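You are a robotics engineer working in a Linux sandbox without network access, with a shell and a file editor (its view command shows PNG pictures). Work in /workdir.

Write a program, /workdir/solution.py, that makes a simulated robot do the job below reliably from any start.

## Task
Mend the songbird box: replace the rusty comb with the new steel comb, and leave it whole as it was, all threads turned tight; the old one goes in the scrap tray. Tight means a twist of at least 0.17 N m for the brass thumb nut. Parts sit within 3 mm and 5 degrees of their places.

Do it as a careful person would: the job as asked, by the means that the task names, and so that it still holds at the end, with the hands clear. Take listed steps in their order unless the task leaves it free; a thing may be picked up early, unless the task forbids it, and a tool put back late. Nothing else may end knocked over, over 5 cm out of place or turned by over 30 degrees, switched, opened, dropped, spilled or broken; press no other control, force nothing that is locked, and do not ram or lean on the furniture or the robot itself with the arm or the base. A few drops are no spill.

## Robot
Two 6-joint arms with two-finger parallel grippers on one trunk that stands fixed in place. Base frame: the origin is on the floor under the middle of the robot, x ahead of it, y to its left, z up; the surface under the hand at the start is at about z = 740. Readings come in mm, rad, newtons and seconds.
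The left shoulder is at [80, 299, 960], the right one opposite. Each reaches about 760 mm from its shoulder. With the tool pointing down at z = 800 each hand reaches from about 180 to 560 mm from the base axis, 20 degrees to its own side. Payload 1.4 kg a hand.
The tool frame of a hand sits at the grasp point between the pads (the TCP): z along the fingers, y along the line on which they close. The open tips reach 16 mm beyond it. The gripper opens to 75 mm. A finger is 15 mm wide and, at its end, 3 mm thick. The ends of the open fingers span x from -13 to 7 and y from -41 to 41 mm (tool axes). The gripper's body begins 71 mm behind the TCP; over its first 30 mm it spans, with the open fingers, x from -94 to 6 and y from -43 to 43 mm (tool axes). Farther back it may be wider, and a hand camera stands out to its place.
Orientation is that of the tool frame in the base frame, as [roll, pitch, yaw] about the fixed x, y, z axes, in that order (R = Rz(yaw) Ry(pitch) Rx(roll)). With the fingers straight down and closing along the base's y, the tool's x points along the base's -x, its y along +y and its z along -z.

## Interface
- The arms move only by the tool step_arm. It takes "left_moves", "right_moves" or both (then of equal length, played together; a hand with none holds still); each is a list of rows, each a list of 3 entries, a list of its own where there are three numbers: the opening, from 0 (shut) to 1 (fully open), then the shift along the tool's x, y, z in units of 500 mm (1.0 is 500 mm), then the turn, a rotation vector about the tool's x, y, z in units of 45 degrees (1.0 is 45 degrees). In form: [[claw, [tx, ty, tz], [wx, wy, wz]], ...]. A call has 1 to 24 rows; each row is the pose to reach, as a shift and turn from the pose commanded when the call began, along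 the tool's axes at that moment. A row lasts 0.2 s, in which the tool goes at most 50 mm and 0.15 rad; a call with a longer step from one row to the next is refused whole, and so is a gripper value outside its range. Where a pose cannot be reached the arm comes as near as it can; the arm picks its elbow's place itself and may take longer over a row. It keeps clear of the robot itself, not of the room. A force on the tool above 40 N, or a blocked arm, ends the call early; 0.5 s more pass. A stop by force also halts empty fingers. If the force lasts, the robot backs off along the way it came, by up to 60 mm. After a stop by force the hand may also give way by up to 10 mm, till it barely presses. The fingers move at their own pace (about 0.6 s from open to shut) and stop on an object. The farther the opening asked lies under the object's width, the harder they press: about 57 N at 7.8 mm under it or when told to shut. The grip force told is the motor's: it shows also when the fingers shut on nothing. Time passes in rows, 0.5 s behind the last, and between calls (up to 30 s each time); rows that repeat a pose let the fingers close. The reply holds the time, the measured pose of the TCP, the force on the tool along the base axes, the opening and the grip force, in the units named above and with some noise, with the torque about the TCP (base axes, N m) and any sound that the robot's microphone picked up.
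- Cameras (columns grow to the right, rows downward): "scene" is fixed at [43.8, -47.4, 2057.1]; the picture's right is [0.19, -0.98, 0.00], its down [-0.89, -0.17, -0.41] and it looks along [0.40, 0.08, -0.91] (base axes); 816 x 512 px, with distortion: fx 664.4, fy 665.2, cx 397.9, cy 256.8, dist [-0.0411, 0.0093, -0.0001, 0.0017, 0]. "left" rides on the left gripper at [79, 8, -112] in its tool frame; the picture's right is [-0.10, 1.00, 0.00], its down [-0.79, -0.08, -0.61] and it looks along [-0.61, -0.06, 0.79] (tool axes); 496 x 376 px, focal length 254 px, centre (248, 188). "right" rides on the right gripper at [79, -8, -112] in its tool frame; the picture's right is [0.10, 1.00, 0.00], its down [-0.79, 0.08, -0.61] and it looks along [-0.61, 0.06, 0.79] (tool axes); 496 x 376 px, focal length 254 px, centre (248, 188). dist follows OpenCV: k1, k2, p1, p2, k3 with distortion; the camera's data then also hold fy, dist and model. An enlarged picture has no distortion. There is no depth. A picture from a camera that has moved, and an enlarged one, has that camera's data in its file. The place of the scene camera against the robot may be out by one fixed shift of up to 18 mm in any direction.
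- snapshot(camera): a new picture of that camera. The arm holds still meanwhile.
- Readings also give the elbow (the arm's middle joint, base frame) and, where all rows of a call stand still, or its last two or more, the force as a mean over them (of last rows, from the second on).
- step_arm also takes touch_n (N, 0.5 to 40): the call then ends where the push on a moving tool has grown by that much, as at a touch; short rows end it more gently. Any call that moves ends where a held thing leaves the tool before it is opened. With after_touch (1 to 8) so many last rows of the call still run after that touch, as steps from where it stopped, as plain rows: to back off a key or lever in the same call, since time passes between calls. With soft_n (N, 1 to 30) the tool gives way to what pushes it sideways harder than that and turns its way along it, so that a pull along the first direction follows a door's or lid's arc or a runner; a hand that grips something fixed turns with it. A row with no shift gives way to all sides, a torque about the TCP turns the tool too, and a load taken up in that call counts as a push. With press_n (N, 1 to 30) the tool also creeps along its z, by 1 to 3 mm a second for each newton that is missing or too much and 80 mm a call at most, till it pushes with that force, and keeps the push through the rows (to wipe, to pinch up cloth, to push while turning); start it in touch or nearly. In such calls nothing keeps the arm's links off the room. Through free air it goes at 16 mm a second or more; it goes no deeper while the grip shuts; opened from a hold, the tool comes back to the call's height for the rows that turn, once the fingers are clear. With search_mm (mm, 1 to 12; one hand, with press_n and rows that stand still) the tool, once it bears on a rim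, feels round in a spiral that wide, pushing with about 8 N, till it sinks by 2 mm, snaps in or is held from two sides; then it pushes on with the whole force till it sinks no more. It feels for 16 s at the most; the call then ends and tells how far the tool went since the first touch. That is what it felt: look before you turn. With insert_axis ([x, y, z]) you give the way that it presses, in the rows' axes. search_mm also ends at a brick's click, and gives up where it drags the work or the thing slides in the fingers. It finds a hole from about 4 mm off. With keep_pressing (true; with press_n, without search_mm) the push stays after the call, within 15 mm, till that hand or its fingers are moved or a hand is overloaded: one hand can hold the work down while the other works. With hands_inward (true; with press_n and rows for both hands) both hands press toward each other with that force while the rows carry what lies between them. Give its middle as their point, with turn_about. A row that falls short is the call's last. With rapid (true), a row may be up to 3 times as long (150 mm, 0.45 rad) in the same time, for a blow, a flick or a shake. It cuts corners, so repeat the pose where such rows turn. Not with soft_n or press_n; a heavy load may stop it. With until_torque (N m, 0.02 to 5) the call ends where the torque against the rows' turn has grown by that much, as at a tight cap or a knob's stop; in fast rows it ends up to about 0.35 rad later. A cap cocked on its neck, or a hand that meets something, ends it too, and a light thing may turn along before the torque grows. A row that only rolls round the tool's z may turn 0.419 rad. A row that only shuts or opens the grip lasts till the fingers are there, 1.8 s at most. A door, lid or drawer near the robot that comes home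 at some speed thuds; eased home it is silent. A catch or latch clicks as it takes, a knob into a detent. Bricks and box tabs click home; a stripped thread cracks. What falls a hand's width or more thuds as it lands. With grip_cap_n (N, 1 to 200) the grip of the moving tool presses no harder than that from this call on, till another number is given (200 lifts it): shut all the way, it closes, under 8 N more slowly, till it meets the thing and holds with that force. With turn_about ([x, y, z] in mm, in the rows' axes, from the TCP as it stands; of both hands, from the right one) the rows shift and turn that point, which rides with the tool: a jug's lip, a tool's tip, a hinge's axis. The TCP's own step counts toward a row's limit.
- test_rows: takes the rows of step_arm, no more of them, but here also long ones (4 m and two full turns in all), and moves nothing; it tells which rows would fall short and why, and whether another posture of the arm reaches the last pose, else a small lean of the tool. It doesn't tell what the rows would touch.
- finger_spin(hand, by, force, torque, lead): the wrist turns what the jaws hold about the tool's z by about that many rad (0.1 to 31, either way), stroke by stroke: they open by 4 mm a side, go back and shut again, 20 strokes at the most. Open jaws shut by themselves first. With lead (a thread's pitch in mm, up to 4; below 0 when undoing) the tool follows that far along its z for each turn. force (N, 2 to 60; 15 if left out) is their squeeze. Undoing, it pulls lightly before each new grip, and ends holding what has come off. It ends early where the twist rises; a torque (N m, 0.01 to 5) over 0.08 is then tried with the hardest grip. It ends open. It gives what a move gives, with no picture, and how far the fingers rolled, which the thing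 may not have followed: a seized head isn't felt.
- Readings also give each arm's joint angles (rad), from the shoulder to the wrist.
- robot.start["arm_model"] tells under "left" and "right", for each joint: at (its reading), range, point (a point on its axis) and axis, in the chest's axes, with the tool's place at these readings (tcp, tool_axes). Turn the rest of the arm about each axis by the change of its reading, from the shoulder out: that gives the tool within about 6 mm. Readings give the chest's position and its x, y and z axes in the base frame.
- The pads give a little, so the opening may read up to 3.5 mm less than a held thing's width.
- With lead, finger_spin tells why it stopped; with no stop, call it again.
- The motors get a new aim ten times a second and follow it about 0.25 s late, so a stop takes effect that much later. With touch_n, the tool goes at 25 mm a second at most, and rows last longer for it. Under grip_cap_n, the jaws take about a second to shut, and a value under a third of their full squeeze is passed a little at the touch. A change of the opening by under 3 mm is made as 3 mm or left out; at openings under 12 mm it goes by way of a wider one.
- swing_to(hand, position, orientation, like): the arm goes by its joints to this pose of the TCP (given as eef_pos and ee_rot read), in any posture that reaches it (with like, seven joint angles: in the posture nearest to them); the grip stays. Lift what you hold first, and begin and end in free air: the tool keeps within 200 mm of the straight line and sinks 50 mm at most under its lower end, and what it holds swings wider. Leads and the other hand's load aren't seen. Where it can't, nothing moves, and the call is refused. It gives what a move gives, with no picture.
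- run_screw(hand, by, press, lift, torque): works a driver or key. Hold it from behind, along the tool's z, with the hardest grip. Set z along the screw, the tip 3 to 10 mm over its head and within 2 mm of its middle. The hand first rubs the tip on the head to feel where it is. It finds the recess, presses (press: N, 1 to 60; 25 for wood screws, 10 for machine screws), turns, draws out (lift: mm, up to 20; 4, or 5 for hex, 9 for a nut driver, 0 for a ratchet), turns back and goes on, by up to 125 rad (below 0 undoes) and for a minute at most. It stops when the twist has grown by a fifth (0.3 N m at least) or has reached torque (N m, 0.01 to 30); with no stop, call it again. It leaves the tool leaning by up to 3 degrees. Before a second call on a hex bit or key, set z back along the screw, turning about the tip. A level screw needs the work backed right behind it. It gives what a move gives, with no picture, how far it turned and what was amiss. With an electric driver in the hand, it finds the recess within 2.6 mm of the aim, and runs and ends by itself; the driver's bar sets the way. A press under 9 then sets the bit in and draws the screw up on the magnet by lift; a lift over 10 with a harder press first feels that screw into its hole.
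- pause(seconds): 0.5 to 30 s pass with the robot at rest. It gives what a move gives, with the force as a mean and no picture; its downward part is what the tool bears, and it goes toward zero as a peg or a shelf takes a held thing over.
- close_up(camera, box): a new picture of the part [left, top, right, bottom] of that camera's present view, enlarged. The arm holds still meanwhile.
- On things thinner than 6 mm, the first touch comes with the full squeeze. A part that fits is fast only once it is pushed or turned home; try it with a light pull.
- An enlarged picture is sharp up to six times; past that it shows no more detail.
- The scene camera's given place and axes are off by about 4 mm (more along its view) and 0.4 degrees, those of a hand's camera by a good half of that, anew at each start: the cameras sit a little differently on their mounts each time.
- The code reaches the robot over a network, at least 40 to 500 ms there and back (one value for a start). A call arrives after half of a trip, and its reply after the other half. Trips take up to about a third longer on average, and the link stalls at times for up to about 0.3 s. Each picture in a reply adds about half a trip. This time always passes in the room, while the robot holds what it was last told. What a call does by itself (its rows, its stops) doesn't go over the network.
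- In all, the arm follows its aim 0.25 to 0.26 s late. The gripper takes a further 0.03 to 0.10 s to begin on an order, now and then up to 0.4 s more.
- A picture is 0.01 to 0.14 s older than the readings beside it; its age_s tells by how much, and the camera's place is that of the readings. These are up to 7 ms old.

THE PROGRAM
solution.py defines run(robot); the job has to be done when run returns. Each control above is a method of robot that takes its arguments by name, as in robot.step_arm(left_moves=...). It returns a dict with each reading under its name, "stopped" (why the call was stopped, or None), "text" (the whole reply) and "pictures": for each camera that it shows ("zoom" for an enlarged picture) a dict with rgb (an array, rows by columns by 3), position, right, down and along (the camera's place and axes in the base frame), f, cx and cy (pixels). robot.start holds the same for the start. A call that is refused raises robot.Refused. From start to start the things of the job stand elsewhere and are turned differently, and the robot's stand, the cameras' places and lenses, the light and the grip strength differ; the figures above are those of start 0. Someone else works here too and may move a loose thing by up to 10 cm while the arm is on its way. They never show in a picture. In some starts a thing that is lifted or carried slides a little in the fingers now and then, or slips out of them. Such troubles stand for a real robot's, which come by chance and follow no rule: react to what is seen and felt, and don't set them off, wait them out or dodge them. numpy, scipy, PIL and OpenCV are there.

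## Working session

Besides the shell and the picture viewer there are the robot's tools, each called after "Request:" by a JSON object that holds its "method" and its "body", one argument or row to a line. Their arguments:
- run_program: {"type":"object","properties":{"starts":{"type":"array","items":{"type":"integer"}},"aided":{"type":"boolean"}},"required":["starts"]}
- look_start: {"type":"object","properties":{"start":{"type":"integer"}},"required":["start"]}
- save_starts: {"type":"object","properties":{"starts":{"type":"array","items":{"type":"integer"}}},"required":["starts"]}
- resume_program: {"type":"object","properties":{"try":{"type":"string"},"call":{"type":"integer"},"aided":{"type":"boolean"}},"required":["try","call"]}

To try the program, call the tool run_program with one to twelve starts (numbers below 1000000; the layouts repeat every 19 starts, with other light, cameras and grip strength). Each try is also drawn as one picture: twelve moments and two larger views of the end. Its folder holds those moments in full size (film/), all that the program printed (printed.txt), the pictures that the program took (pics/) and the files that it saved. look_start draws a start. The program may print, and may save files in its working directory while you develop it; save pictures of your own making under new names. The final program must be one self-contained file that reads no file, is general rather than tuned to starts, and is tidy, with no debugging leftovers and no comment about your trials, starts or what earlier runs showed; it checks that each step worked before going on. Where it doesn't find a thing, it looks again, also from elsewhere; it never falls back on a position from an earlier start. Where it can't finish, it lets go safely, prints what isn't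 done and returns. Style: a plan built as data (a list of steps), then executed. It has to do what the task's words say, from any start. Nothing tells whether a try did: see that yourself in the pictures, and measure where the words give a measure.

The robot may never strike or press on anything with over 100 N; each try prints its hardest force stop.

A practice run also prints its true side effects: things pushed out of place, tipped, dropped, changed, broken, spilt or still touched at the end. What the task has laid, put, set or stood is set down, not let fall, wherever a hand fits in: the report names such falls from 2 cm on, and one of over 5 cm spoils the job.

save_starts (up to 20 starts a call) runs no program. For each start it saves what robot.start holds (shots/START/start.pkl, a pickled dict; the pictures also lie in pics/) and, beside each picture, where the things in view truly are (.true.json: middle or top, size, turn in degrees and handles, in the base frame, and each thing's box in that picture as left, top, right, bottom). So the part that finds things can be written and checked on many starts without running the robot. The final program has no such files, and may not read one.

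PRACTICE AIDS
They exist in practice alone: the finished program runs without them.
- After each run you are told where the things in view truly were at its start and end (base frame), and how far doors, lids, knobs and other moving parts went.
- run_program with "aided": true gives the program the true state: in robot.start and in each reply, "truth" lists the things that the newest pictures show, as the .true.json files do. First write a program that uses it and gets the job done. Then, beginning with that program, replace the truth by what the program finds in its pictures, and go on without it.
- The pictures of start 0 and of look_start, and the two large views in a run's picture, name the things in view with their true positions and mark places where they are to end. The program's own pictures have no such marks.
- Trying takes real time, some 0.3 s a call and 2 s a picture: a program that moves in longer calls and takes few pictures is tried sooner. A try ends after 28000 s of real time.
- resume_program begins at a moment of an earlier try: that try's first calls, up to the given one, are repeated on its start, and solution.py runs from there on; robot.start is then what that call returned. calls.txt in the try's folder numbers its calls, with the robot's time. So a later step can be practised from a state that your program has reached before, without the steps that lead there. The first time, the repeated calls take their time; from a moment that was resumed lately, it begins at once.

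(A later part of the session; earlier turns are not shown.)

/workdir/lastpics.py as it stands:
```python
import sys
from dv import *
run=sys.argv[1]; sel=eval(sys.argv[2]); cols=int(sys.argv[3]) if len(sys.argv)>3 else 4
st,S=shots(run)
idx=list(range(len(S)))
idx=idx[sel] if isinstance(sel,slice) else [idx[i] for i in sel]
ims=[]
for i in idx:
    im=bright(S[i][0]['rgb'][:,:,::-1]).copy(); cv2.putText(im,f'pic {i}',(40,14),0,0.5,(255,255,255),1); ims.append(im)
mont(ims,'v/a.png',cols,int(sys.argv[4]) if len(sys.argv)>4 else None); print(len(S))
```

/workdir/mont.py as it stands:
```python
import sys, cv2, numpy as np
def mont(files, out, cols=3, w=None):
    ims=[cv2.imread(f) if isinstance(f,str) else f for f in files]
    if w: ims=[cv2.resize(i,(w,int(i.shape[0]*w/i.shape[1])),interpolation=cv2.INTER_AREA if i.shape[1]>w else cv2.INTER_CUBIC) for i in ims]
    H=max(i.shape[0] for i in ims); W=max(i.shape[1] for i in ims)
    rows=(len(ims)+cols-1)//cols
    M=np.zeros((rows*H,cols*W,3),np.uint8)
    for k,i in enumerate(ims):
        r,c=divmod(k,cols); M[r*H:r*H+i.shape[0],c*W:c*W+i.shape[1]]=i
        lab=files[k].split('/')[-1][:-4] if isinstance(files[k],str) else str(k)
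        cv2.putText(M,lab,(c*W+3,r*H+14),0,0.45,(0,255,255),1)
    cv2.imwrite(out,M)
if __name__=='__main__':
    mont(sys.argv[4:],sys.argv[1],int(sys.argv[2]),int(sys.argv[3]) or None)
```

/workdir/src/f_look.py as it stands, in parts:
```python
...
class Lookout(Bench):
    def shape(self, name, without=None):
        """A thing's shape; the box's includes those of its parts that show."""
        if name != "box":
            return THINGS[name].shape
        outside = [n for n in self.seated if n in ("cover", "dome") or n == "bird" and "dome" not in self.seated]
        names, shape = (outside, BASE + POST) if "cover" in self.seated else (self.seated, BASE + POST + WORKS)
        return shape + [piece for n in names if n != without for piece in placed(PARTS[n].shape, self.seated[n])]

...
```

```bash
cd /workdir && for s in 103 104 105; do echo == $s; awk '/== step 11 /,0' runs/021_start$s/dbg.txt | grep -E '== step|height|gauge [a-z ]*(comb|bar|cover|bird|dome)|heard|torque|lower|out of reach' | grep -v 'gauge .* nut' | cut -c1-150 | awk '/ height/{printf "%s ", ($1=="nut"?"n":"h") $NF; next}{print}' ; done
```

```text
== 103
== step 11 at call 277 real 779s cpu 34s: put the steel comb on
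  lower [] -> -0.8417597134553034
h24.3 h13.5 h0.9   lower [] -> -0.5894503621709646
    gauge steel comb share 0.71 n 606 [ 0.21 -0.31  0.41 -0.2   0.1   0.  ]
== step 12 at call 327 real 895s cpu 38s: put the bar on
h13.5 h4.3 h-1.7   lower [] -> -1.790470246816767
    gauge bar share 0.65 n 294 [ 0.24 -0.33 -1.28 -0.02 -0.75 -0.35]
== step 13 at call 360 real 961s cpu 41s: turn the far nut on tight
h4.6   lower [] -> -0.3510403850614239
#385 21r {'until_torque': 0.25} t=664 p=[556.0, 199.4, 826.8] F=[-4.8, 0.1, 0.5] Tz=0.07 w=23.8 
n4.76 #390 21r {'until_torque': 0.2} t=674 p=[555.5, 198.3, 826.0] F=[-11.5, 2.2, -0.2] Tz=0.1 w=23.1 
#393 21r {'until_torque': 0.2} t=685 p=[556.0, 198.7, 827.1] F=[-3.4, 0.7, 0.3] Tz=0.04 w=23.1 
#396 21r {'until_torque': 0.2} t=695 p=[555.8, 198.7, 825.3] F=[-0.5, 0.2, 0.3] Tz=0.03 w=23.5 
n3.49 #401 21r {'until_torque': 0.2} t=706 p=[556.0, 198.8, 827.3] F=[-4.8, 0.1, 0.7] Tz=0.03 w=23.8 
#404 21r {'until_torque': 0.2} t=716 p=[556.0, 199.4, 827.4] F=[-5.0, 0.9, 0.0] Tz=0.05 w=23.1 
#407 21r {'until_torque': 0.2} t=726 p=[556.3, 199.3, 826.2] F=[9.2, -2.1, 1.1] Tz=0.03 w=23.1 
n2.25 #412 21r {'until_torque': 0.2} t=738 p=[556.3, 200.0, 826.8] F=[1.7, -0.5, 1.9] Tz=0.0 w=23.5 
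#415 21r {'until_torque': 0.2} t=748 p=[556.2, 199.3, 824.1] F=[-4.6, 0.6, 0.0] Tz=0.02 w=23.8 
#418 21r {'until_torque': 0.2} t=758 p=[556.1, 198.2, 822.9] F=[-3.1, 1.6, -0.1] Tz=0.03 w=23.5 
n1.25 #423 21r {'until_torque': 0.2} t=769 p=[556.0, 199.1, 822.8] F=[-3.9, 1.0, 0.2] Tz=0.02 w=23.1 
#426 21r {'until_torque': 0.2} t=778 p=[554.2, 195.5, 824.5] F=[5.1, -1.3, 0.7] Tz=-0.15 w=23.1 stopped in row 11 (left hand): the torque grew by the 
n-0.19 == step 14 at call 433 real 1320s cpu 47s: turn the near nut on tight
h5.7   lower [] -> 0.8682992304298978
#458 21r {'until_torque': 0.25} t=831 p=[501.5, 197.9, 826.2] F=[-1.4, 0.5, 2.1] Tz=0.0 w=23.5 
n4.35 #463 21r {'until_torque': 0.2} t=842 p=[501.3, 198.2, 826.9] F=[-1.9, 1.6, -0.4] Tz=0.06 w=23.8 
#466 21r {'until_torque': 0.2} t=851 p=[501.4, 199.5, 825.0] F=[-2.6, 0.4, 0.1] Tz=0.03 w=23.1 
#469 21r {'until_torque': 0.2} t=862 p=[501.6, 199.5, 824.7] F=[-1.7, 0.7, 0.1] Tz=0.01 w=23.1 
n3.10 #474 21r {'until_torque': 0.2} t=873 p=[501.4, 199.1, 824.6] F=[-2.4, 1.6, -0.9] Tz=0.04 w=23.5 
#477 21r {'until_torque': 0.2} t=884 p=[501.6, 200.1, 824.5] F=[-2.5, 0.9, 0.5] Tz=0.03 w=23.8 
#480 21r {'until_torque': 0.2} t=895 p=[501.0, 198.1, 824.2] F=[-6.5, 1.6, 0.0] Tz=0.1 w=23.5 
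n1.87 #485 21r {'until_torque': 0.2} t=906 p=[501.8, 199.5, 824.2] F=[-0.7, 0.3, 0.4] Tz=0.03 w=23.1 
#488 21r {'until_torque': 0.2} t=917 p=[501.5, 200.0, 822.9] F=[-1.4, 1.1, 0.0] Tz=0.04 w=23.1 
#491 21r {'until_torque': 0.2} t=927 p=[501.5, 199.0, 823.7] F=[-1.4, 0.5, -0.1] Tz=0.03 w=23.5 
n0.58 #496 21r {'until_torque': 0.2} t=939 p=[501.6, 198.7, 822.9] F=[-3.3, 0.6, 0.7] Tz=0.0 w=23.8 
#499 21r {'until_torque': 0.2} t=947 p=[499.0, 195.4, 822.7] F=[0.3, 0.4, -0.2] Tz=-0.02 w=23.5 stopped in row 12 (left hand): the torque grew by the 
n-1.00 == step 15 at call 505 real 1715s cpu 54s: put the cover on
h25.5 h13.7 h5.8 h-0.4   lower [] -> -0.44658336968723233
    gauge cover share 0.58 n 1657 [-1.01  0.25  0.07 -0.14  0.08 -0.11]
== step 16 at call 541 real 1808s cpu 57s: put the bird on
h4.6 #571 4r  t=1059 p=[527.8, 144.8, 869.0] F=[-1.1, 2.3, 14.6] Tz=-0.05 w=17.7 heard: snap
    gauge bird share 0.59 n 392 [ 1.64 -0.18  0.32 -0.5  -0.31  1.82]
== step 17 at call 576 real 1913s cpu 60s: put the dome on
h6.0 h6.0 h6.0 h5.8 h6.3 h6.2 h1.0   lower [] -> 0.8808074715997236
    gauge dome share 0.68 n 421 [-1.   -0.03  1.09 -0.13 -0.19 -0.  ]
== step 18 at call 619 real 2035s cpu 62s: take the hand clear
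== step 19 at call 620 real 2038s cpu 62s: end
== 104
== step 11 at call 273 real 660s cpu 34s: put the steel comb on
  lower [] -> 0.23606834902011542
h24.9 h14.3 h4.1 h0.4   lower [] -> 0.3522511901372809
    gauge steel comb share 0.75 n 600 [-0.58 -0.7  -0.57 -0.9  -0.57  0.14]
== step 12 at call 330 real 776s cpu 39s: put the bar on
h13.9 h5.4 h-0.6   lower [] -> -0.8951388434198861
    gauge bar share 0.72 n 322 [-1.89  0.42  2.47 -0.07  0.01 -0.05]
    gauge bar share 0.75 n 289 [ 0.04  0.6   0.63 -0.1  -0.53 -0.06]
== step 13 at call 364 real 844s cpu 42s: turn the far nut on tight
h6.3   lower [] -> 0.08166734348765203
#388 21r {'until_torque': 0.25} t=578 p=[507.8, 297.8, 825.3] F=[-0.6, -0.1, 0.1] Tz=0.09 w=23.8 
n4.76 #393 21r {'until_torque': 0.2} t=588 p=[508.0, 297.9, 825.1] F=[0.4, 1.6, 1.3] Tz=0.02 w=23.5 
#396 21r {'until_torque': 0.2} t=598 p=[508.1, 297.5, 825.6] F=[0.4, 0.2, 1.0] Tz=0.01 w=23.0 
#399 21r {'until_torque': 0.2} t=607 p=[507.8, 297.4, 824.4] F=[-1.6, -0.1, -0.5] Tz=0.02 w=23.5 
n3.10 #404 21r {'until_torque': 0.2} t=617 p=[507.7, 298.5, 825.1] F=[-1.7, 0.2, -0.4] Tz=0.05 w=23.8 
#407 21r {'until_torque': 0.2} t=626 p=[507.4, 297.3, 822.8] F=[-4.8, 1.1, -0.9] Tz=0.05 w=23.5 
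#410 21r {'until_torque': 0.2} t=636 p=[507.8, 297.4, 823.2] F=[0.4, 1.1, 0.1] Tz=0.05 w=23.0 
n2.05 #415 21r {'until_torque': 0.2} t=646 p=[507.6, 299.3, 822.5] F=[-6.2, -0.5, 0.1] Tz=0.06 w=23.5 
#418 21r {'until_torque': 0.2} t=655 p=[507.9, 298.5, 822.6] F=[7.0, 0.1, 1.0] Tz=0.05 w=23.8 
#421 21r {'until_torque': 0.2} t=664 p=[507.7, 298.6, 821.3] F=[-1.5, -0.5, 0.3] Tz=0.09 w=23.5 
n0.88 #426 21r {'until_torque': 0.2} t=674 p=[507.6, 296.9, 822.4] F=[-1.4, -0.6, 0.9] Tz=0.05 w=23.0 
#429 21r {'until_torque': 0.2} t=683 p=[504.9, 296.8, 821.4] F=[-0.4, 0.3, -0.1] Tz=-0.05 w=23.0 stopped in row 11 (left hand): the torque grew by the
n-0.07 == step 14 at call 436 real 1151s cpu 48s: turn the near nut on tight
h6.0   lower [] -> 1.298281653808317
#459 21r {'until_torque': 0.25} t=722 p=[453.8, 298.3, 824.3] F=[5.0, 0.7, 3.1] Tz=0.03 w=23.0 
n4.65 #464 21r {'until_torque': 0.2} t=733 p=[453.3, 297.7, 823.8] F=[-2.8, 0.5, 0.5] Tz=0.02 w=23.5 
#467 21r {'until_torque': 0.2} t=743 p=[453.3, 298.4, 823.6] F=[-6.8, 0.8, 0.3] Tz=0.06 w=23.8 
#470 21r {'until_torque': 0.2} t=752 p=[453.7, 298.6, 823.6] F=[-2.3, -0.4, 0.9] Tz=0.05 w=23.8 
n3.38 #475 21r {'until_torque': 0.2} t=762 p=[453.8, 298.8, 822.7] F=[-3.9, 1.7, 0.0] Tz=0.02 w=23.0 
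#478 21r {'until_torque': 0.2} t=772 p=[453.5, 298.1, 822.9] F=[-4.1, 0.0, 0.1] Tz=-0.04 w=23.2 
#481 21r {'until_torque': 0.2} t=781 p=[453.5, 298.4, 821.7] F=[-2.5, 0.1, 0.0] Tz=0.0 w=23.8 
n2.12 #486 21r {'until_torque': 0.2} t=791 p=[453.6, 299.0, 821.6] F=[-1.5, 0.8, -0.2] Tz=0.03 w=23.8 
#489 21r {'until_torque': 0.2} t=800 p=[453.8, 299.0, 820.9] F=[-2.4, 0.7, -0.5] Tz=0.02 w=23.0 
#492 21r {'until_torque': 0.2} t=809 p=[453.7, 299.0, 820.1] F=[0.1, 1.7, 0.6] Tz=0.03 w=23.2 
n0.85 #497 21r {'until_torque': 0.2} t=820 p=[453.6, 298.0, 820.1] F=[-3.0, 1.2, 0.1] Tz=0.02 w=23.5 
#500 21r {'until_torque': 0.2} t=827 p=[448.8, 296.3, 819.0] F=[-3.3, 1.0, -0.3] Tz=-0.01 w=23.8 stopped in row 11 (left hand): the torque grew by the
n-0.35 == step 15 at call 510 real 1525s cpu 55s: put the cover on
h26.5 h15.0 h6.9 h6.5 h-0.2   lower [] -> -0.41126657344136675
    gauge cover share 0.64 n 1634 [-0.34  0.08  0.24 -0.1   0.11 -0.2 ]
== step 16 at call 545 real 1623s cpu 58s: put the bird on
h4.8 #572 4r  t=925 p=[480.4, 244.4, 866.3] F=[0.4, 2.0, 14.2] Tz=-0.14 w=17.6 heard: snap
    gauge bird share 0.57 n 394 [ 0.86  0.11  0.28 -0.4  -0.51  0.79]
== step 17 at call 577 real 1710s cpu 61s: put the dome on
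h1.1   lower [] -> 0.8586607389738674
    gauge dome share 0.70 n 447 [-0.53  0.2   0.87 -0.02  0.02 -0.  ]
== step 18 at call 607 real 1767s cpu 63s: take the hand clear
== step 19 at call 608 real 1770s cpu 63s: end
== 105
== step 11 at call 276 real 724s cpu 34s: put the steel comb on
  lower [] -> -2.588702705814171
h23.6 h13.1 h3.5 h-0.5   lower [] -> -0.47089015588687744
    gauge steel comb share 0.81 n 705 [ 1.1   0.6  -0.38 -0.36 -0.14  0.01]
== step 12 at call 332 real 846s cpu 39s: put the bar on
h14.8 h7.5 h-0.2   lower [] -> -2.81710471989652
    gauge bar share 0.75 n 316 [ 0.28  0.38 -0.38 -0.13 -0.16 -0.22]
== step 13 at call 362 real 906s cpu 41s: turn the far nut on tight
h4.7   lower [] -> 0.0025740922739032612
#388 21r {'until_torque': 0.25} t=604 p=[557.3, 198.7, 826.9] F=[-2.9, 0.4, 1.2] Tz=-0.01 w=22.9 
n4.12 #393 20r {'until_torque': 0.2} t=614 p=[557.2, 198.9, 829.1] F=[2.8, -0.8, 1.8] Tz=0.07 w=22.9 
#396 20r {'until_torque': 0.2} t=623 p=[557.4, 198.7, 828.3] F=[0.2, -0.4, 1.2] Tz=0.04 w=22.9 
#399 20r {'until_torque': 0.2} t=632 p=[557.7, 200.5, 827.5] F=[-10.9, 0.8, 0.3] Tz=0.09 w=23.1 
n2.93 #404 20r {'until_torque': 0.2} t=643 p=[557.6, 199.8, 827.0] F=[-2.2, 1.7, -0.1] Tz=0.04 w=23.4 
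#407 20r {'until_torque': 0.2} t=652 p=[557.6, 199.6, 826.4] F=[-11.2, 1.2, 0.3] Tz=0.11 w=23.7 
#410 20r {'until_torque': 0.2} t=661 p=[557.7, 199.3, 826.7] F=[0.8, 0.2, 0.3] Tz=0.03 w=23.7 
n1.73 #415 20r {'until_torque': 0.2} t=671 p=[557.5, 198.4, 826.0] F=[-1.7, -1.9, 0.2] Tz=0.06 w=23.7 
#418 20r {'until_torque': 0.2} t=680 p=[558.0, 199.2, 825.3] F=[4.5, -0.2, 1.2] Tz=0.03 w=23.4 
#421 20r {'until_torque': 0.2} t=689 p=[558.1, 199.7, 825.7] F=[-1.0, 0.7, 0.6] Tz=0.06 w=23.1 
n0.40 #426 20r {'until_torque': 0.2} t=700 p=[557.9, 200.2, 824.3] F=[-1.3, 0.3, 0.3] Tz=0.02 w=22.9 
#429 20r {'until_torque': 0.2} t=709 p=[556.5, 198.5, 824.3] F=[5.9, -0.2, 1.3] Tz=-0.12 w=22.9 stopped in row 17 (left hand): the torque grew by the 
n0.24 == step 14 at call 437 real 1246s cpu 47s: turn the near nut on tight
h5.5   lower [] -> 0.6881557759310226
#461 21r {'until_torque': 0.25} t=752 p=[503.3, 198.9, 826.7] F=[-0.8, 0.5, 0.8] Tz=0.0 w=22.9 
n4.59 #466 21r {'until_torque': 0.2} t=763 p=[503.8, 200.9, 826.8] F=[-0.1, 0.8, 1.0] Tz=0.02 w=23.4 
#469 21r {'until_torque': 0.2} t=772 p=[503.5, 200.1, 826.3] F=[-1.6, 1.3, 1.0] Tz=-0.04 w=23.9 
#472 21r {'until_torque': 0.2} t=782 p=[503.6, 200.1, 825.5] F=[-2.9, 1.7, -0.1] Tz=0.03 w=23.7 
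n3.40 #477 21r {'until_torque': 0.2} t=792 p=[503.4, 200.7, 825.6] F=[-0.1, 0.9, 0.3] Tz=0.02 w=22.9 
#480 21r {'until_torque': 0.2} t=801 p=[503.4, 199.6, 825.0] F=[-1.3, 1.9, 0.2] Tz=0.01 w=23.4 
#483 21r {'until_torque': 0.2} t=811 p=[503.6, 200.7, 824.3] F=[-2.4, 0.0, 0.0] Tz=0.03 w=23.9 
n2.10 #488 21r {'until_torque': 0.2} t=821 p=[503.6, 201.1, 824.6] F=[-1.5, 0.6, 1.7] Tz=0.03 w=23.7 
#491 21r {'until_torque': 0.2} t=830 p=[503.4, 200.3, 823.7] F=[-1.5, 2.4, -0.3] Tz=0.0 w=22.9 
#494 21r {'until_torque': 0.2} t=840 p=[503.4, 200.5, 823.0] F=[-2.2, 1.0, 0.9] Tz=0.02 w=23.1 
n0.84 #499 21r {'until_torque': 0.2} t=850 p=[503.5, 200.7, 823.0] F=[-1.5, 1.0, -0.3] Tz=0.0 w=23.4 
#502 21r {'until_torque': 0.2} t=858 p=[500.9, 197.9, 823.5] F=[0.6, -0.8, 0.1] Tz=-0.07 w=23.9 stopped in row 12 (left hand): the torque grew by the 
n0.38 == step 15 at call 512 real 1625s cpu 54s: put the cover on
h25.3 h13.7 h6.5 h6.3 h-0.2   lower [] -> -0.3392265237105221
    gauge cover share 0.68 n 1661 [ 0.58  0.19  0.18 -0.24  0.25  0.18]
== step 16 at call 549 real 1730s cpu 57s: put the bird on
h2.7 #577 4r  t=965 p=[529.9, 145.9, 867.4] F=[0.2, 1.1, 11.2] Tz=-0.07 w=17.7 heard: snap
    gauge bird share 0.65 n 399 [ 0.4  -0.39  0.12  0.07 -0.01  1.09]
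== step 17 at call 582 real 1816s cpu 60s: put the dome on
h5.6 h5.6 h5.6 h5.6 h5.3 h5.8 h0.5   lower [] -> 0.1778089150118376
    gauge dome share 0.81 n 454 [-0.8  -0.04  1.05  0.02  0.06 -0.  ]
== step 18 at call 620 real 1925s cpu 63s: take the hand clear
== step 19 at call 621 real 1928s cpu 63s: end
```

```bash
cd /workdir && for s in 103 104 105; do echo == $s; grep -A6 'the torque grew' runs/021_start$s/dbg.txt | grep '^#' | cut -c1-125; done; echo; awk '/== step 17 /,/== step 18 /' runs/021_start103/dbg.txt | cut -c1-150 | tail -42
```

```text
== 103
#426 21r {'until_torque': 0.2} t=778 p=[554.2, 195.5, 824.5] F=[5.1, -1.3, 0.7] Tz=-0.15 w=23.1 stopped in row 11 (left hand)
#427 4r  t=780 p=[554.0, 195.0, 824.1] F=[-3.6, 0.0, 0.5] Tz=0.21 w=23.1 
#428 4r  t=781 p=[554.1, 195.5, 824.2] F=[3.3, -1.0, 1.6] Tz=0.26 w=23.1 
#429 4r  t=783 p=[554.1, 195.5, 824.1] F=[-1.8, -0.1, 0.2] Tz=0.35 w=23.1 
#430 4r  t=784 p=[555.8, 196.4, 823.3] F=[2.2, -0.5, 0.6] Tz=0.08 w=34.0 
#499 21r {'until_torque': 0.2} t=947 p=[499.0, 195.4, 822.7] F=[0.3, 0.4, -0.2] Tz=-0.02 w=23.5 stopped in row 12 (left hand)
#500 4r  t=948 p=[499.1, 195.5, 822.5] F=[-1.4, -0.4, 1.4] Tz=0.27 w=23.5 
#501 4r  t=950 p=[499.1, 195.8, 822.5] F=[-3.6, -0.5, 0.4] Tz=0.39 w=23.5 
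#502 4r  t=951 p=[501.2, 196.5, 822.2] F=[0.1, -0.1, 0.2] Tz=0.08 w=34.7 
== 104
#429 21r {'until_torque': 0.2} t=683 p=[504.9, 296.8, 821.4] F=[-0.4, 0.3, -0.1] Tz=-0.05 w=23.0 stopped in row 11 (left hand
#430 4r  t=684 p=[505.2, 295.9, 821.4] F=[-3.9, -0.3, 0.5] Tz=0.22 w=23.0 
#431 4r  t=686 p=[505.4, 296.0, 821.4] F=[-4.5, -0.3, 0.1] Tz=0.27 w=23.0 
#432 4r  t=687 p=[505.6, 296.0, 821.4] F=[-3.6, -0.5, 0.0] Tz=0.35 w=22.7 
#433 4r  t=689 p=[506.5, 296.8, 821.2] F=[-0.3, -0.3, 0.1] Tz=0.05 w=33.8 
#500 21r {'until_torque': 0.2} t=827 p=[448.8, 296.3, 819.0] F=[-3.3, 1.0, -0.3] Tz=-0.01 w=23.8 stopped in row 11 (left hand
#501 4r  t=829 p=[449.1, 296.6, 819.0] F=[1.0, -0.5, 0.2] Tz=0.23 w=23.8 
#502 4r  t=830 p=[449.7, 296.6, 819.1] F=[-1.5, -0.8, 0.3] Tz=0.31 w=23.8 
#503 4r  t=832 p=[451.0, 296.7, 819.1] F=[-2.0, -0.9, -0.0] Tz=0.26 w=23.5 
#504 4r  t=833 p=[452.2, 296.4, 819.0] F=[-3.1, -0.4, 0.5] Tz=0.11 w=23.2 
#505 4r  t=834 p=[452.8, 295.9, 819.0] F=[0.1, -0.5, -0.4] Tz=0.24 w=22.7 
#506 4r  t=836 p=[453.0, 295.8, 819.0] F=[-0.7, -0.4, -0.1] Tz=0.37 w=22.7 
== 105
#429 20r {'until_torque': 0.2} t=709 p=[556.5, 198.5, 824.3] F=[5.9, -0.2, 1.3] Tz=-0.12 w=22.9 stopped in row 17 (left hand)
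#430 4r  t=710 p=[556.6, 197.8, 823.9] F=[-1.9, 0.2, 0.4] Tz=0.28 w=22.9 
#431 4r  t=712 p=[556.8, 198.0, 823.8] F=[-3.0, 0.4, 0.2] Tz=0.3 w=22.9 
#432 4r  t=713 p=[557.0, 198.3, 823.8] F=[-5.5, 0.5, 0.0] Tz=0.32 w=22.9 
#433 4r  t=714 p=[557.0, 198.5, 823.8] F=[-5.2, 0.4, -0.2] Tz=0.38 w=22.9 
#434 4r  t=716 p=[558.5, 198.2, 823.6] F=[-0.4, 0.2, -0.2] Tz=0.05 w=34.1 
#502 21r {'until_torque': 0.2} t=858 p=[500.9, 197.9, 823.5] F=[0.6, -0.8, 0.1] Tz=-0.07 w=23.9 stopped in row 12 (left hand)
#503 4r  t=859 p=[500.6, 196.8, 823.2] F=[0.3, -0.7, 1.9] Tz=0.25 w=23.9 
#504 4r  t=860 p=[501.1, 196.6, 823.2] F=[2.5, -0.9, 0.9] Tz=0.25 w=23.7 
#505 4r  t=862 p=[502.2, 196.4, 823.1] F=[-1.9, 0.2, 0.4] Tz=0.15 w=23.4 
#506 4r  t=863 p=[503.3, 196.0, 823.1] F=[-3.0, 0.4, 0.0] Tz=0.21 w=22.9 
#507 4r  t=865 p=[503.4, 195.6, 823.1] F=[0.5, -0.4, 0.2] Tz=0.32 w=22.9 
#508 4r  t=866 p=[503.4, 195.7, 823.1] F=[-1.8, -0.6, 0.5] Tz=0.42 w=22.9 

#587 4r  t=1083 p=[468.0, 323.3, 853.0] F=[-1.1, 0.5, -2.6] Tz=-0.01 w=17.0 
#588 2r  t=1084 p=[468.2, 323.0, 858.4] F=[-0.3, -0.2, -1.8] Tz=-0.03 w=17.0 
  inspect dome fit134 pic[188] share=0.73 n=131 d=[-0.39 -0.07  0.09 -0.02  0.06  0.  ]
#590 17r  t=1089 p=[526.3, 137.2, 1000.1] F=[4.1, -1.8, 1.5] Tz=-0.01 w=17.0 
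  inspect dome fit135 pic[189, 190] share=0.81 n=398 d=[-0.17  0.11  0.4   0.18 -0.04  0.  ]
  sight box fit136 pic[189, 190] share=0.83 n=227 d=[-0.83  0.21  0.85 -0.04  0.07  0.02]
#593 9r  t=1092 p=[523.8, 138.5, 938.7] F=[5.5, -2.0, 1.6] Tz=0.02 w=17.0 
  inspect dome fit137 pic[191, 192] share=0.83 n=383 d=[-0.44 -0.13  0.28 -0.13  0.16 -0.  ]
  sight box fit138 pic[191, 192] share=0.85 n=349 d=[-0.07  0.27  0.23 -0.03  0.17  0.04]
#596 2r  t=1095 p=[526.8, 139.1, 940.1] F=[0.3, -1.5, -0.6] Tz=0.01 w=17.0 
#597 2r  t=1096 p=[526.8, 139.2, 939.7] F=[-8.2, 2.4, -2.4] Tz=0.08 w=17.0 
#598 2r  t=1097 p=[527.5, 138.7, 941.1] F=[-3.5, 1.1, -1.6] Tz=-0.01 w=17.0 
#599 2r  t=1098 p=[527.7, 138.7, 940.9] F=[-3.7, 0.5, -0.3] Tz=0.0 w=17.0 
#600 8r  t=1101 p=[528.3, 138.4, 938.0] F=[2.0, -0.7, 4.0] Tz=0.0 w=17.0 
    height 6.0
#601 3r  t=1102 p=[528.3, 138.4, 938.0] F=[1.2, -0.5, 3.5] Tz=-0.04 w=17.0 
    height 6.0
#602 13r  t=1105 p=[528.7, 137.8, 938.0] F=[-0.1, 0.5, 2.4] Tz=-0.02 w=17.0 
    height 6.0
#603 13r  t=1109 p=[529.5, 138.9, 937.9] F=[0.4, 0.1, 1.0] Tz=-0.03 w=17.0 
    height 5.8
#604 13r  t=1112 p=[531.3, 137.1, 938.4] F=[-1.2, 0.4, 0.6] Tz=-0.03 w=17.0 
    height 6.3
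#605 13r  t=1115 p=[532.0, 137.0, 938.3] F=[1.2, 0.7, 1.1] Tz=-0.05 w=17.0 
    height 6.2
#606 3r  t=1117 p=[524.1, 139.5, 940.7] F=[-3.8, 1.9, -2.1] Tz=-0.04 w=17.0 
  inspect dome fit139 pic[193, 194] share=0.84 n=383 d=[ 0.08 -0.04 -0.11  0.02  0.04  0.  ]
  sight box fit140 pic[193, 194] share=0.79 n=416 d=[-0.69  0.43 -0.33 -0.01  0.18  0.01]
#609 2r  t=1119 p=[525.8, 138.0, 940.7] F=[3.3, -1.2, 1.5] Tz=-0.05 w=17.0 
#610 2r  t=1120 p=[526.5, 138.9, 939.4] F=[-2.6, 1.0, -1.5] Tz=-0.03 w=17.0 
#611 2r  t=1121 p=[527.8, 139.1, 938.6] F=[0.7, -0.7, 1.1] Tz=0.02 w=17.0 
#612 2r  t=1122 p=[526.6, 140.4, 937.1] F=[-4.5, 0.5, -1.8] Tz=0.06 w=17.0 
#613 7r  t=1124 p=[526.8, 139.2, 932.8] F=[3.0, -1.4, 3.0] Tz=0.0 w=17.0 
    height 1.0
#614 4r  t=1126 p=[526.3, 138.8, 932.7] F=[3.5, -1.2, 4.8] Tz=0.01 w=17.0 
  lower [] -> 0.8808074715997236
#615 3r  t=1127 p=[525.8, 138.3, 933.0] F=[0.0, 0.9, -0.2] Tz=-0.04 w=17.0 
#616 3r  t=1129 p=[525.6, 138.3, 933.1] F=[-2.3, 1.2, -0.9] Tz=0.0 w=27.9 
#617 5r  t=1130 p=[525.7, 137.8, 961.3] F=[5.2, -1.7, 1.7] Tz=-0.06 w=27.9 
  sight box fit141 pic[195, 196] share=0.84 n=306 d=[-0.31 -1.31  0.21 -0.12  0.06 -0.07]
    gauge dome share 0.68 n 421 [-1.   -0.03  1.09 -0.13 -0.19 -0.  ]
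== step 18 at call 619 real 2035s cpu 62s: take the hand clear
```

```bash
cd /workdir && ls runs/021_start102/film; python - <<'E'
import cv2,glob
from mont import mont
fs=sorted(glob.glob('runs/021_start102/film/*'))
ims=[]
for f in fs[-6:]:
    im=cv2.imread(f); im=(255*(im/255.)**0.6).astype('uint8'); h,w=im.shape[:2]; im=im[int(h*.15):int(h*.85),int(w*.2):int(w*.8)].copy(); cv2.putText(im,f.split('/')[-1],(40,14),0,0.5,(255,255,255),1); ims.append(im)
mont(ims,'v/a.png',3,560)
E
```

```text
00_0s.png
01_22s.png
02_51s.png
03_84s.png
04_117s.png
05_151s.png
06_189s.png
07_240s.png
08_303s.png
09_422s.png
10_521s.png
11_633s.png
```

View /workdir/v/a.png

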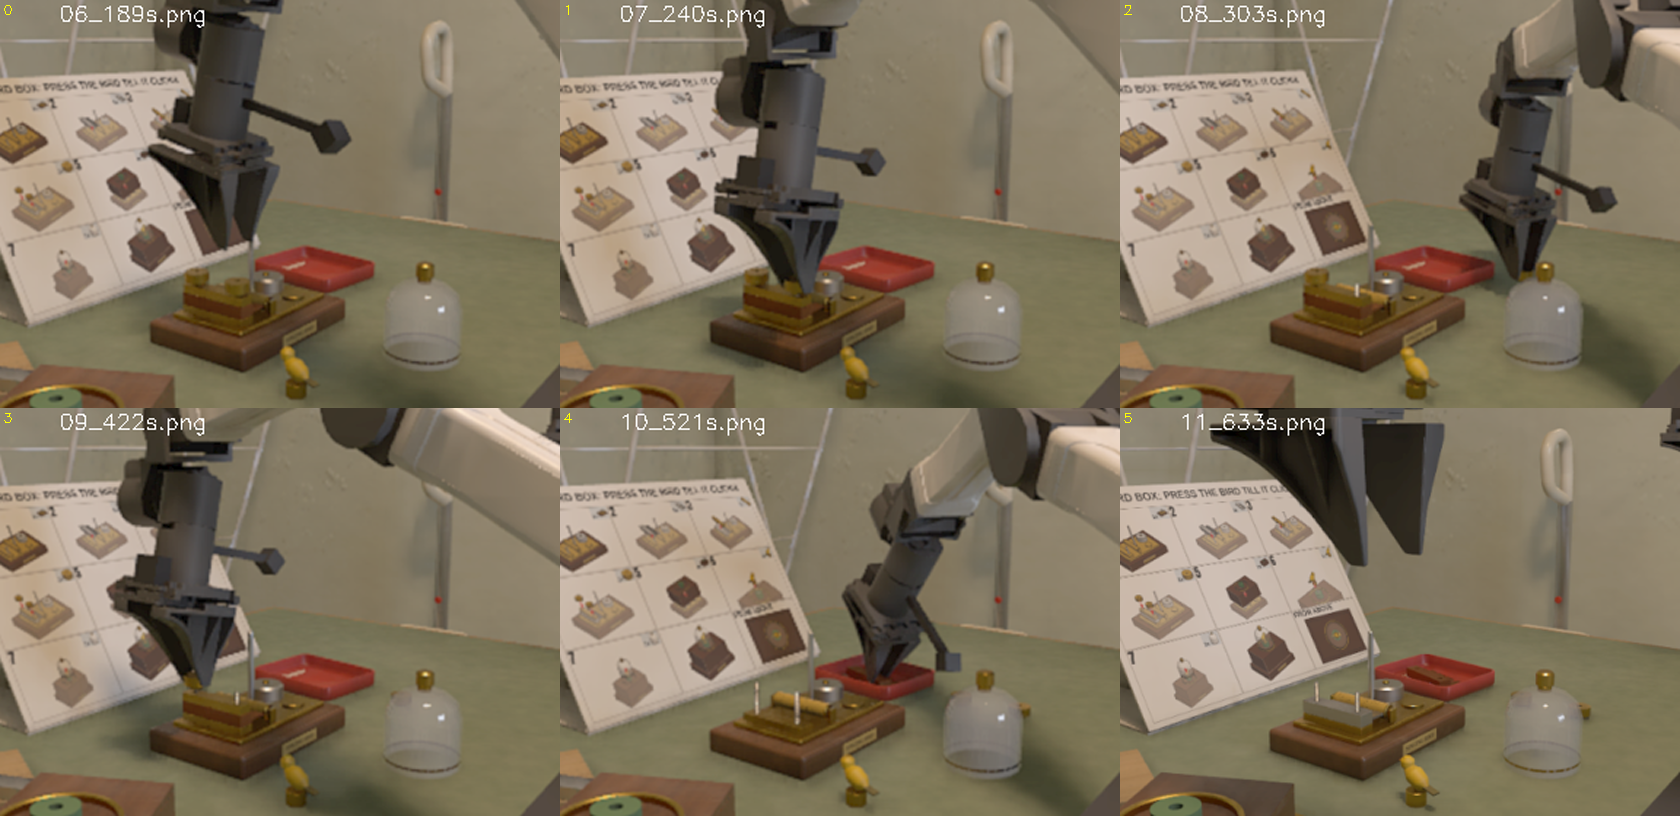

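```bash
cd /workdir && grep -E 'parking|== step' runs/021_start102/dbg.txt | cut -c1-100 | head -30; python - <<'E'
import cv2,glob
from mont import mont
fs=sorted(glob.glob('runs/021_start102/film/*'))
ims=[]
for f in fs[-4:]:
    im=cv2.imread(f); im=(255*(im/255.)**0.6).astype('uint8'); cv2.putText(im,f.split('/')[-1],(40,14),0,0.5,(255,255,255),1); ims.append(im)
mont(ims,'v/b.png',2,700)
E
python lastpics.py 021_start102 "[98,99,111,114,121,122,123,127]" 4 400
```

```text
== step 0 at call 0 real 0s cpu 0s: get the arms and the hand's camera ready
== step 1 at call 6 real 10s cpu 1s: find the box
== step 2 at call 18 real 41s cpu 5s: find the steel comb
== step 3 at call 23 real 56s cpu 8s: find the tray
== step 4 at call 34 real 76s cpu 11s: take the dome off
  parking -> (345,90,740,-37|0) hand -36 0.1s
== step 5 at call 57 real 122s cpu 12s: take the bird off
  parking -> (395,240,740,80|0) hand -10 0.1s
== step 6 at call 83 real 189s cpu 15s: take the cover off
  parking -> (420,480,740,27|0) hand 27 0.3s
== step 7 at call 107 real 248s cpu 17s: take the near nut off
  parking -> (445,-60,740,-103|0) hand -13 0.1s
== step 8 at call 168 real 463s cpu 25s: take the far nut off
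  parking -> (370,-60,740,-109|0) hand -19 0.2s
== step 9 at call 231 real 683s cpu 32s: take the bar off
  parking -> (345,330,740,6|0) hand 6 0.1s
== step 10 at call 255 real 734s cpu 34s: put the rusty comb in the scrap tray
== step 11 at call 282 real 794s cpu 36s: put the steel comb on
== step 12 at call 315 real 871s cpu 39s: put the bar on
== step 12r317 at call 317 real 877s cpu 39s: recover
== step 12r328 at call 328 real 899s cpu 41s: recover
== step 12r336 at call 336 real 915s cpu 42s: recover
== step 12r339 at call 339 real 920s cpu 42s: recover
130
```

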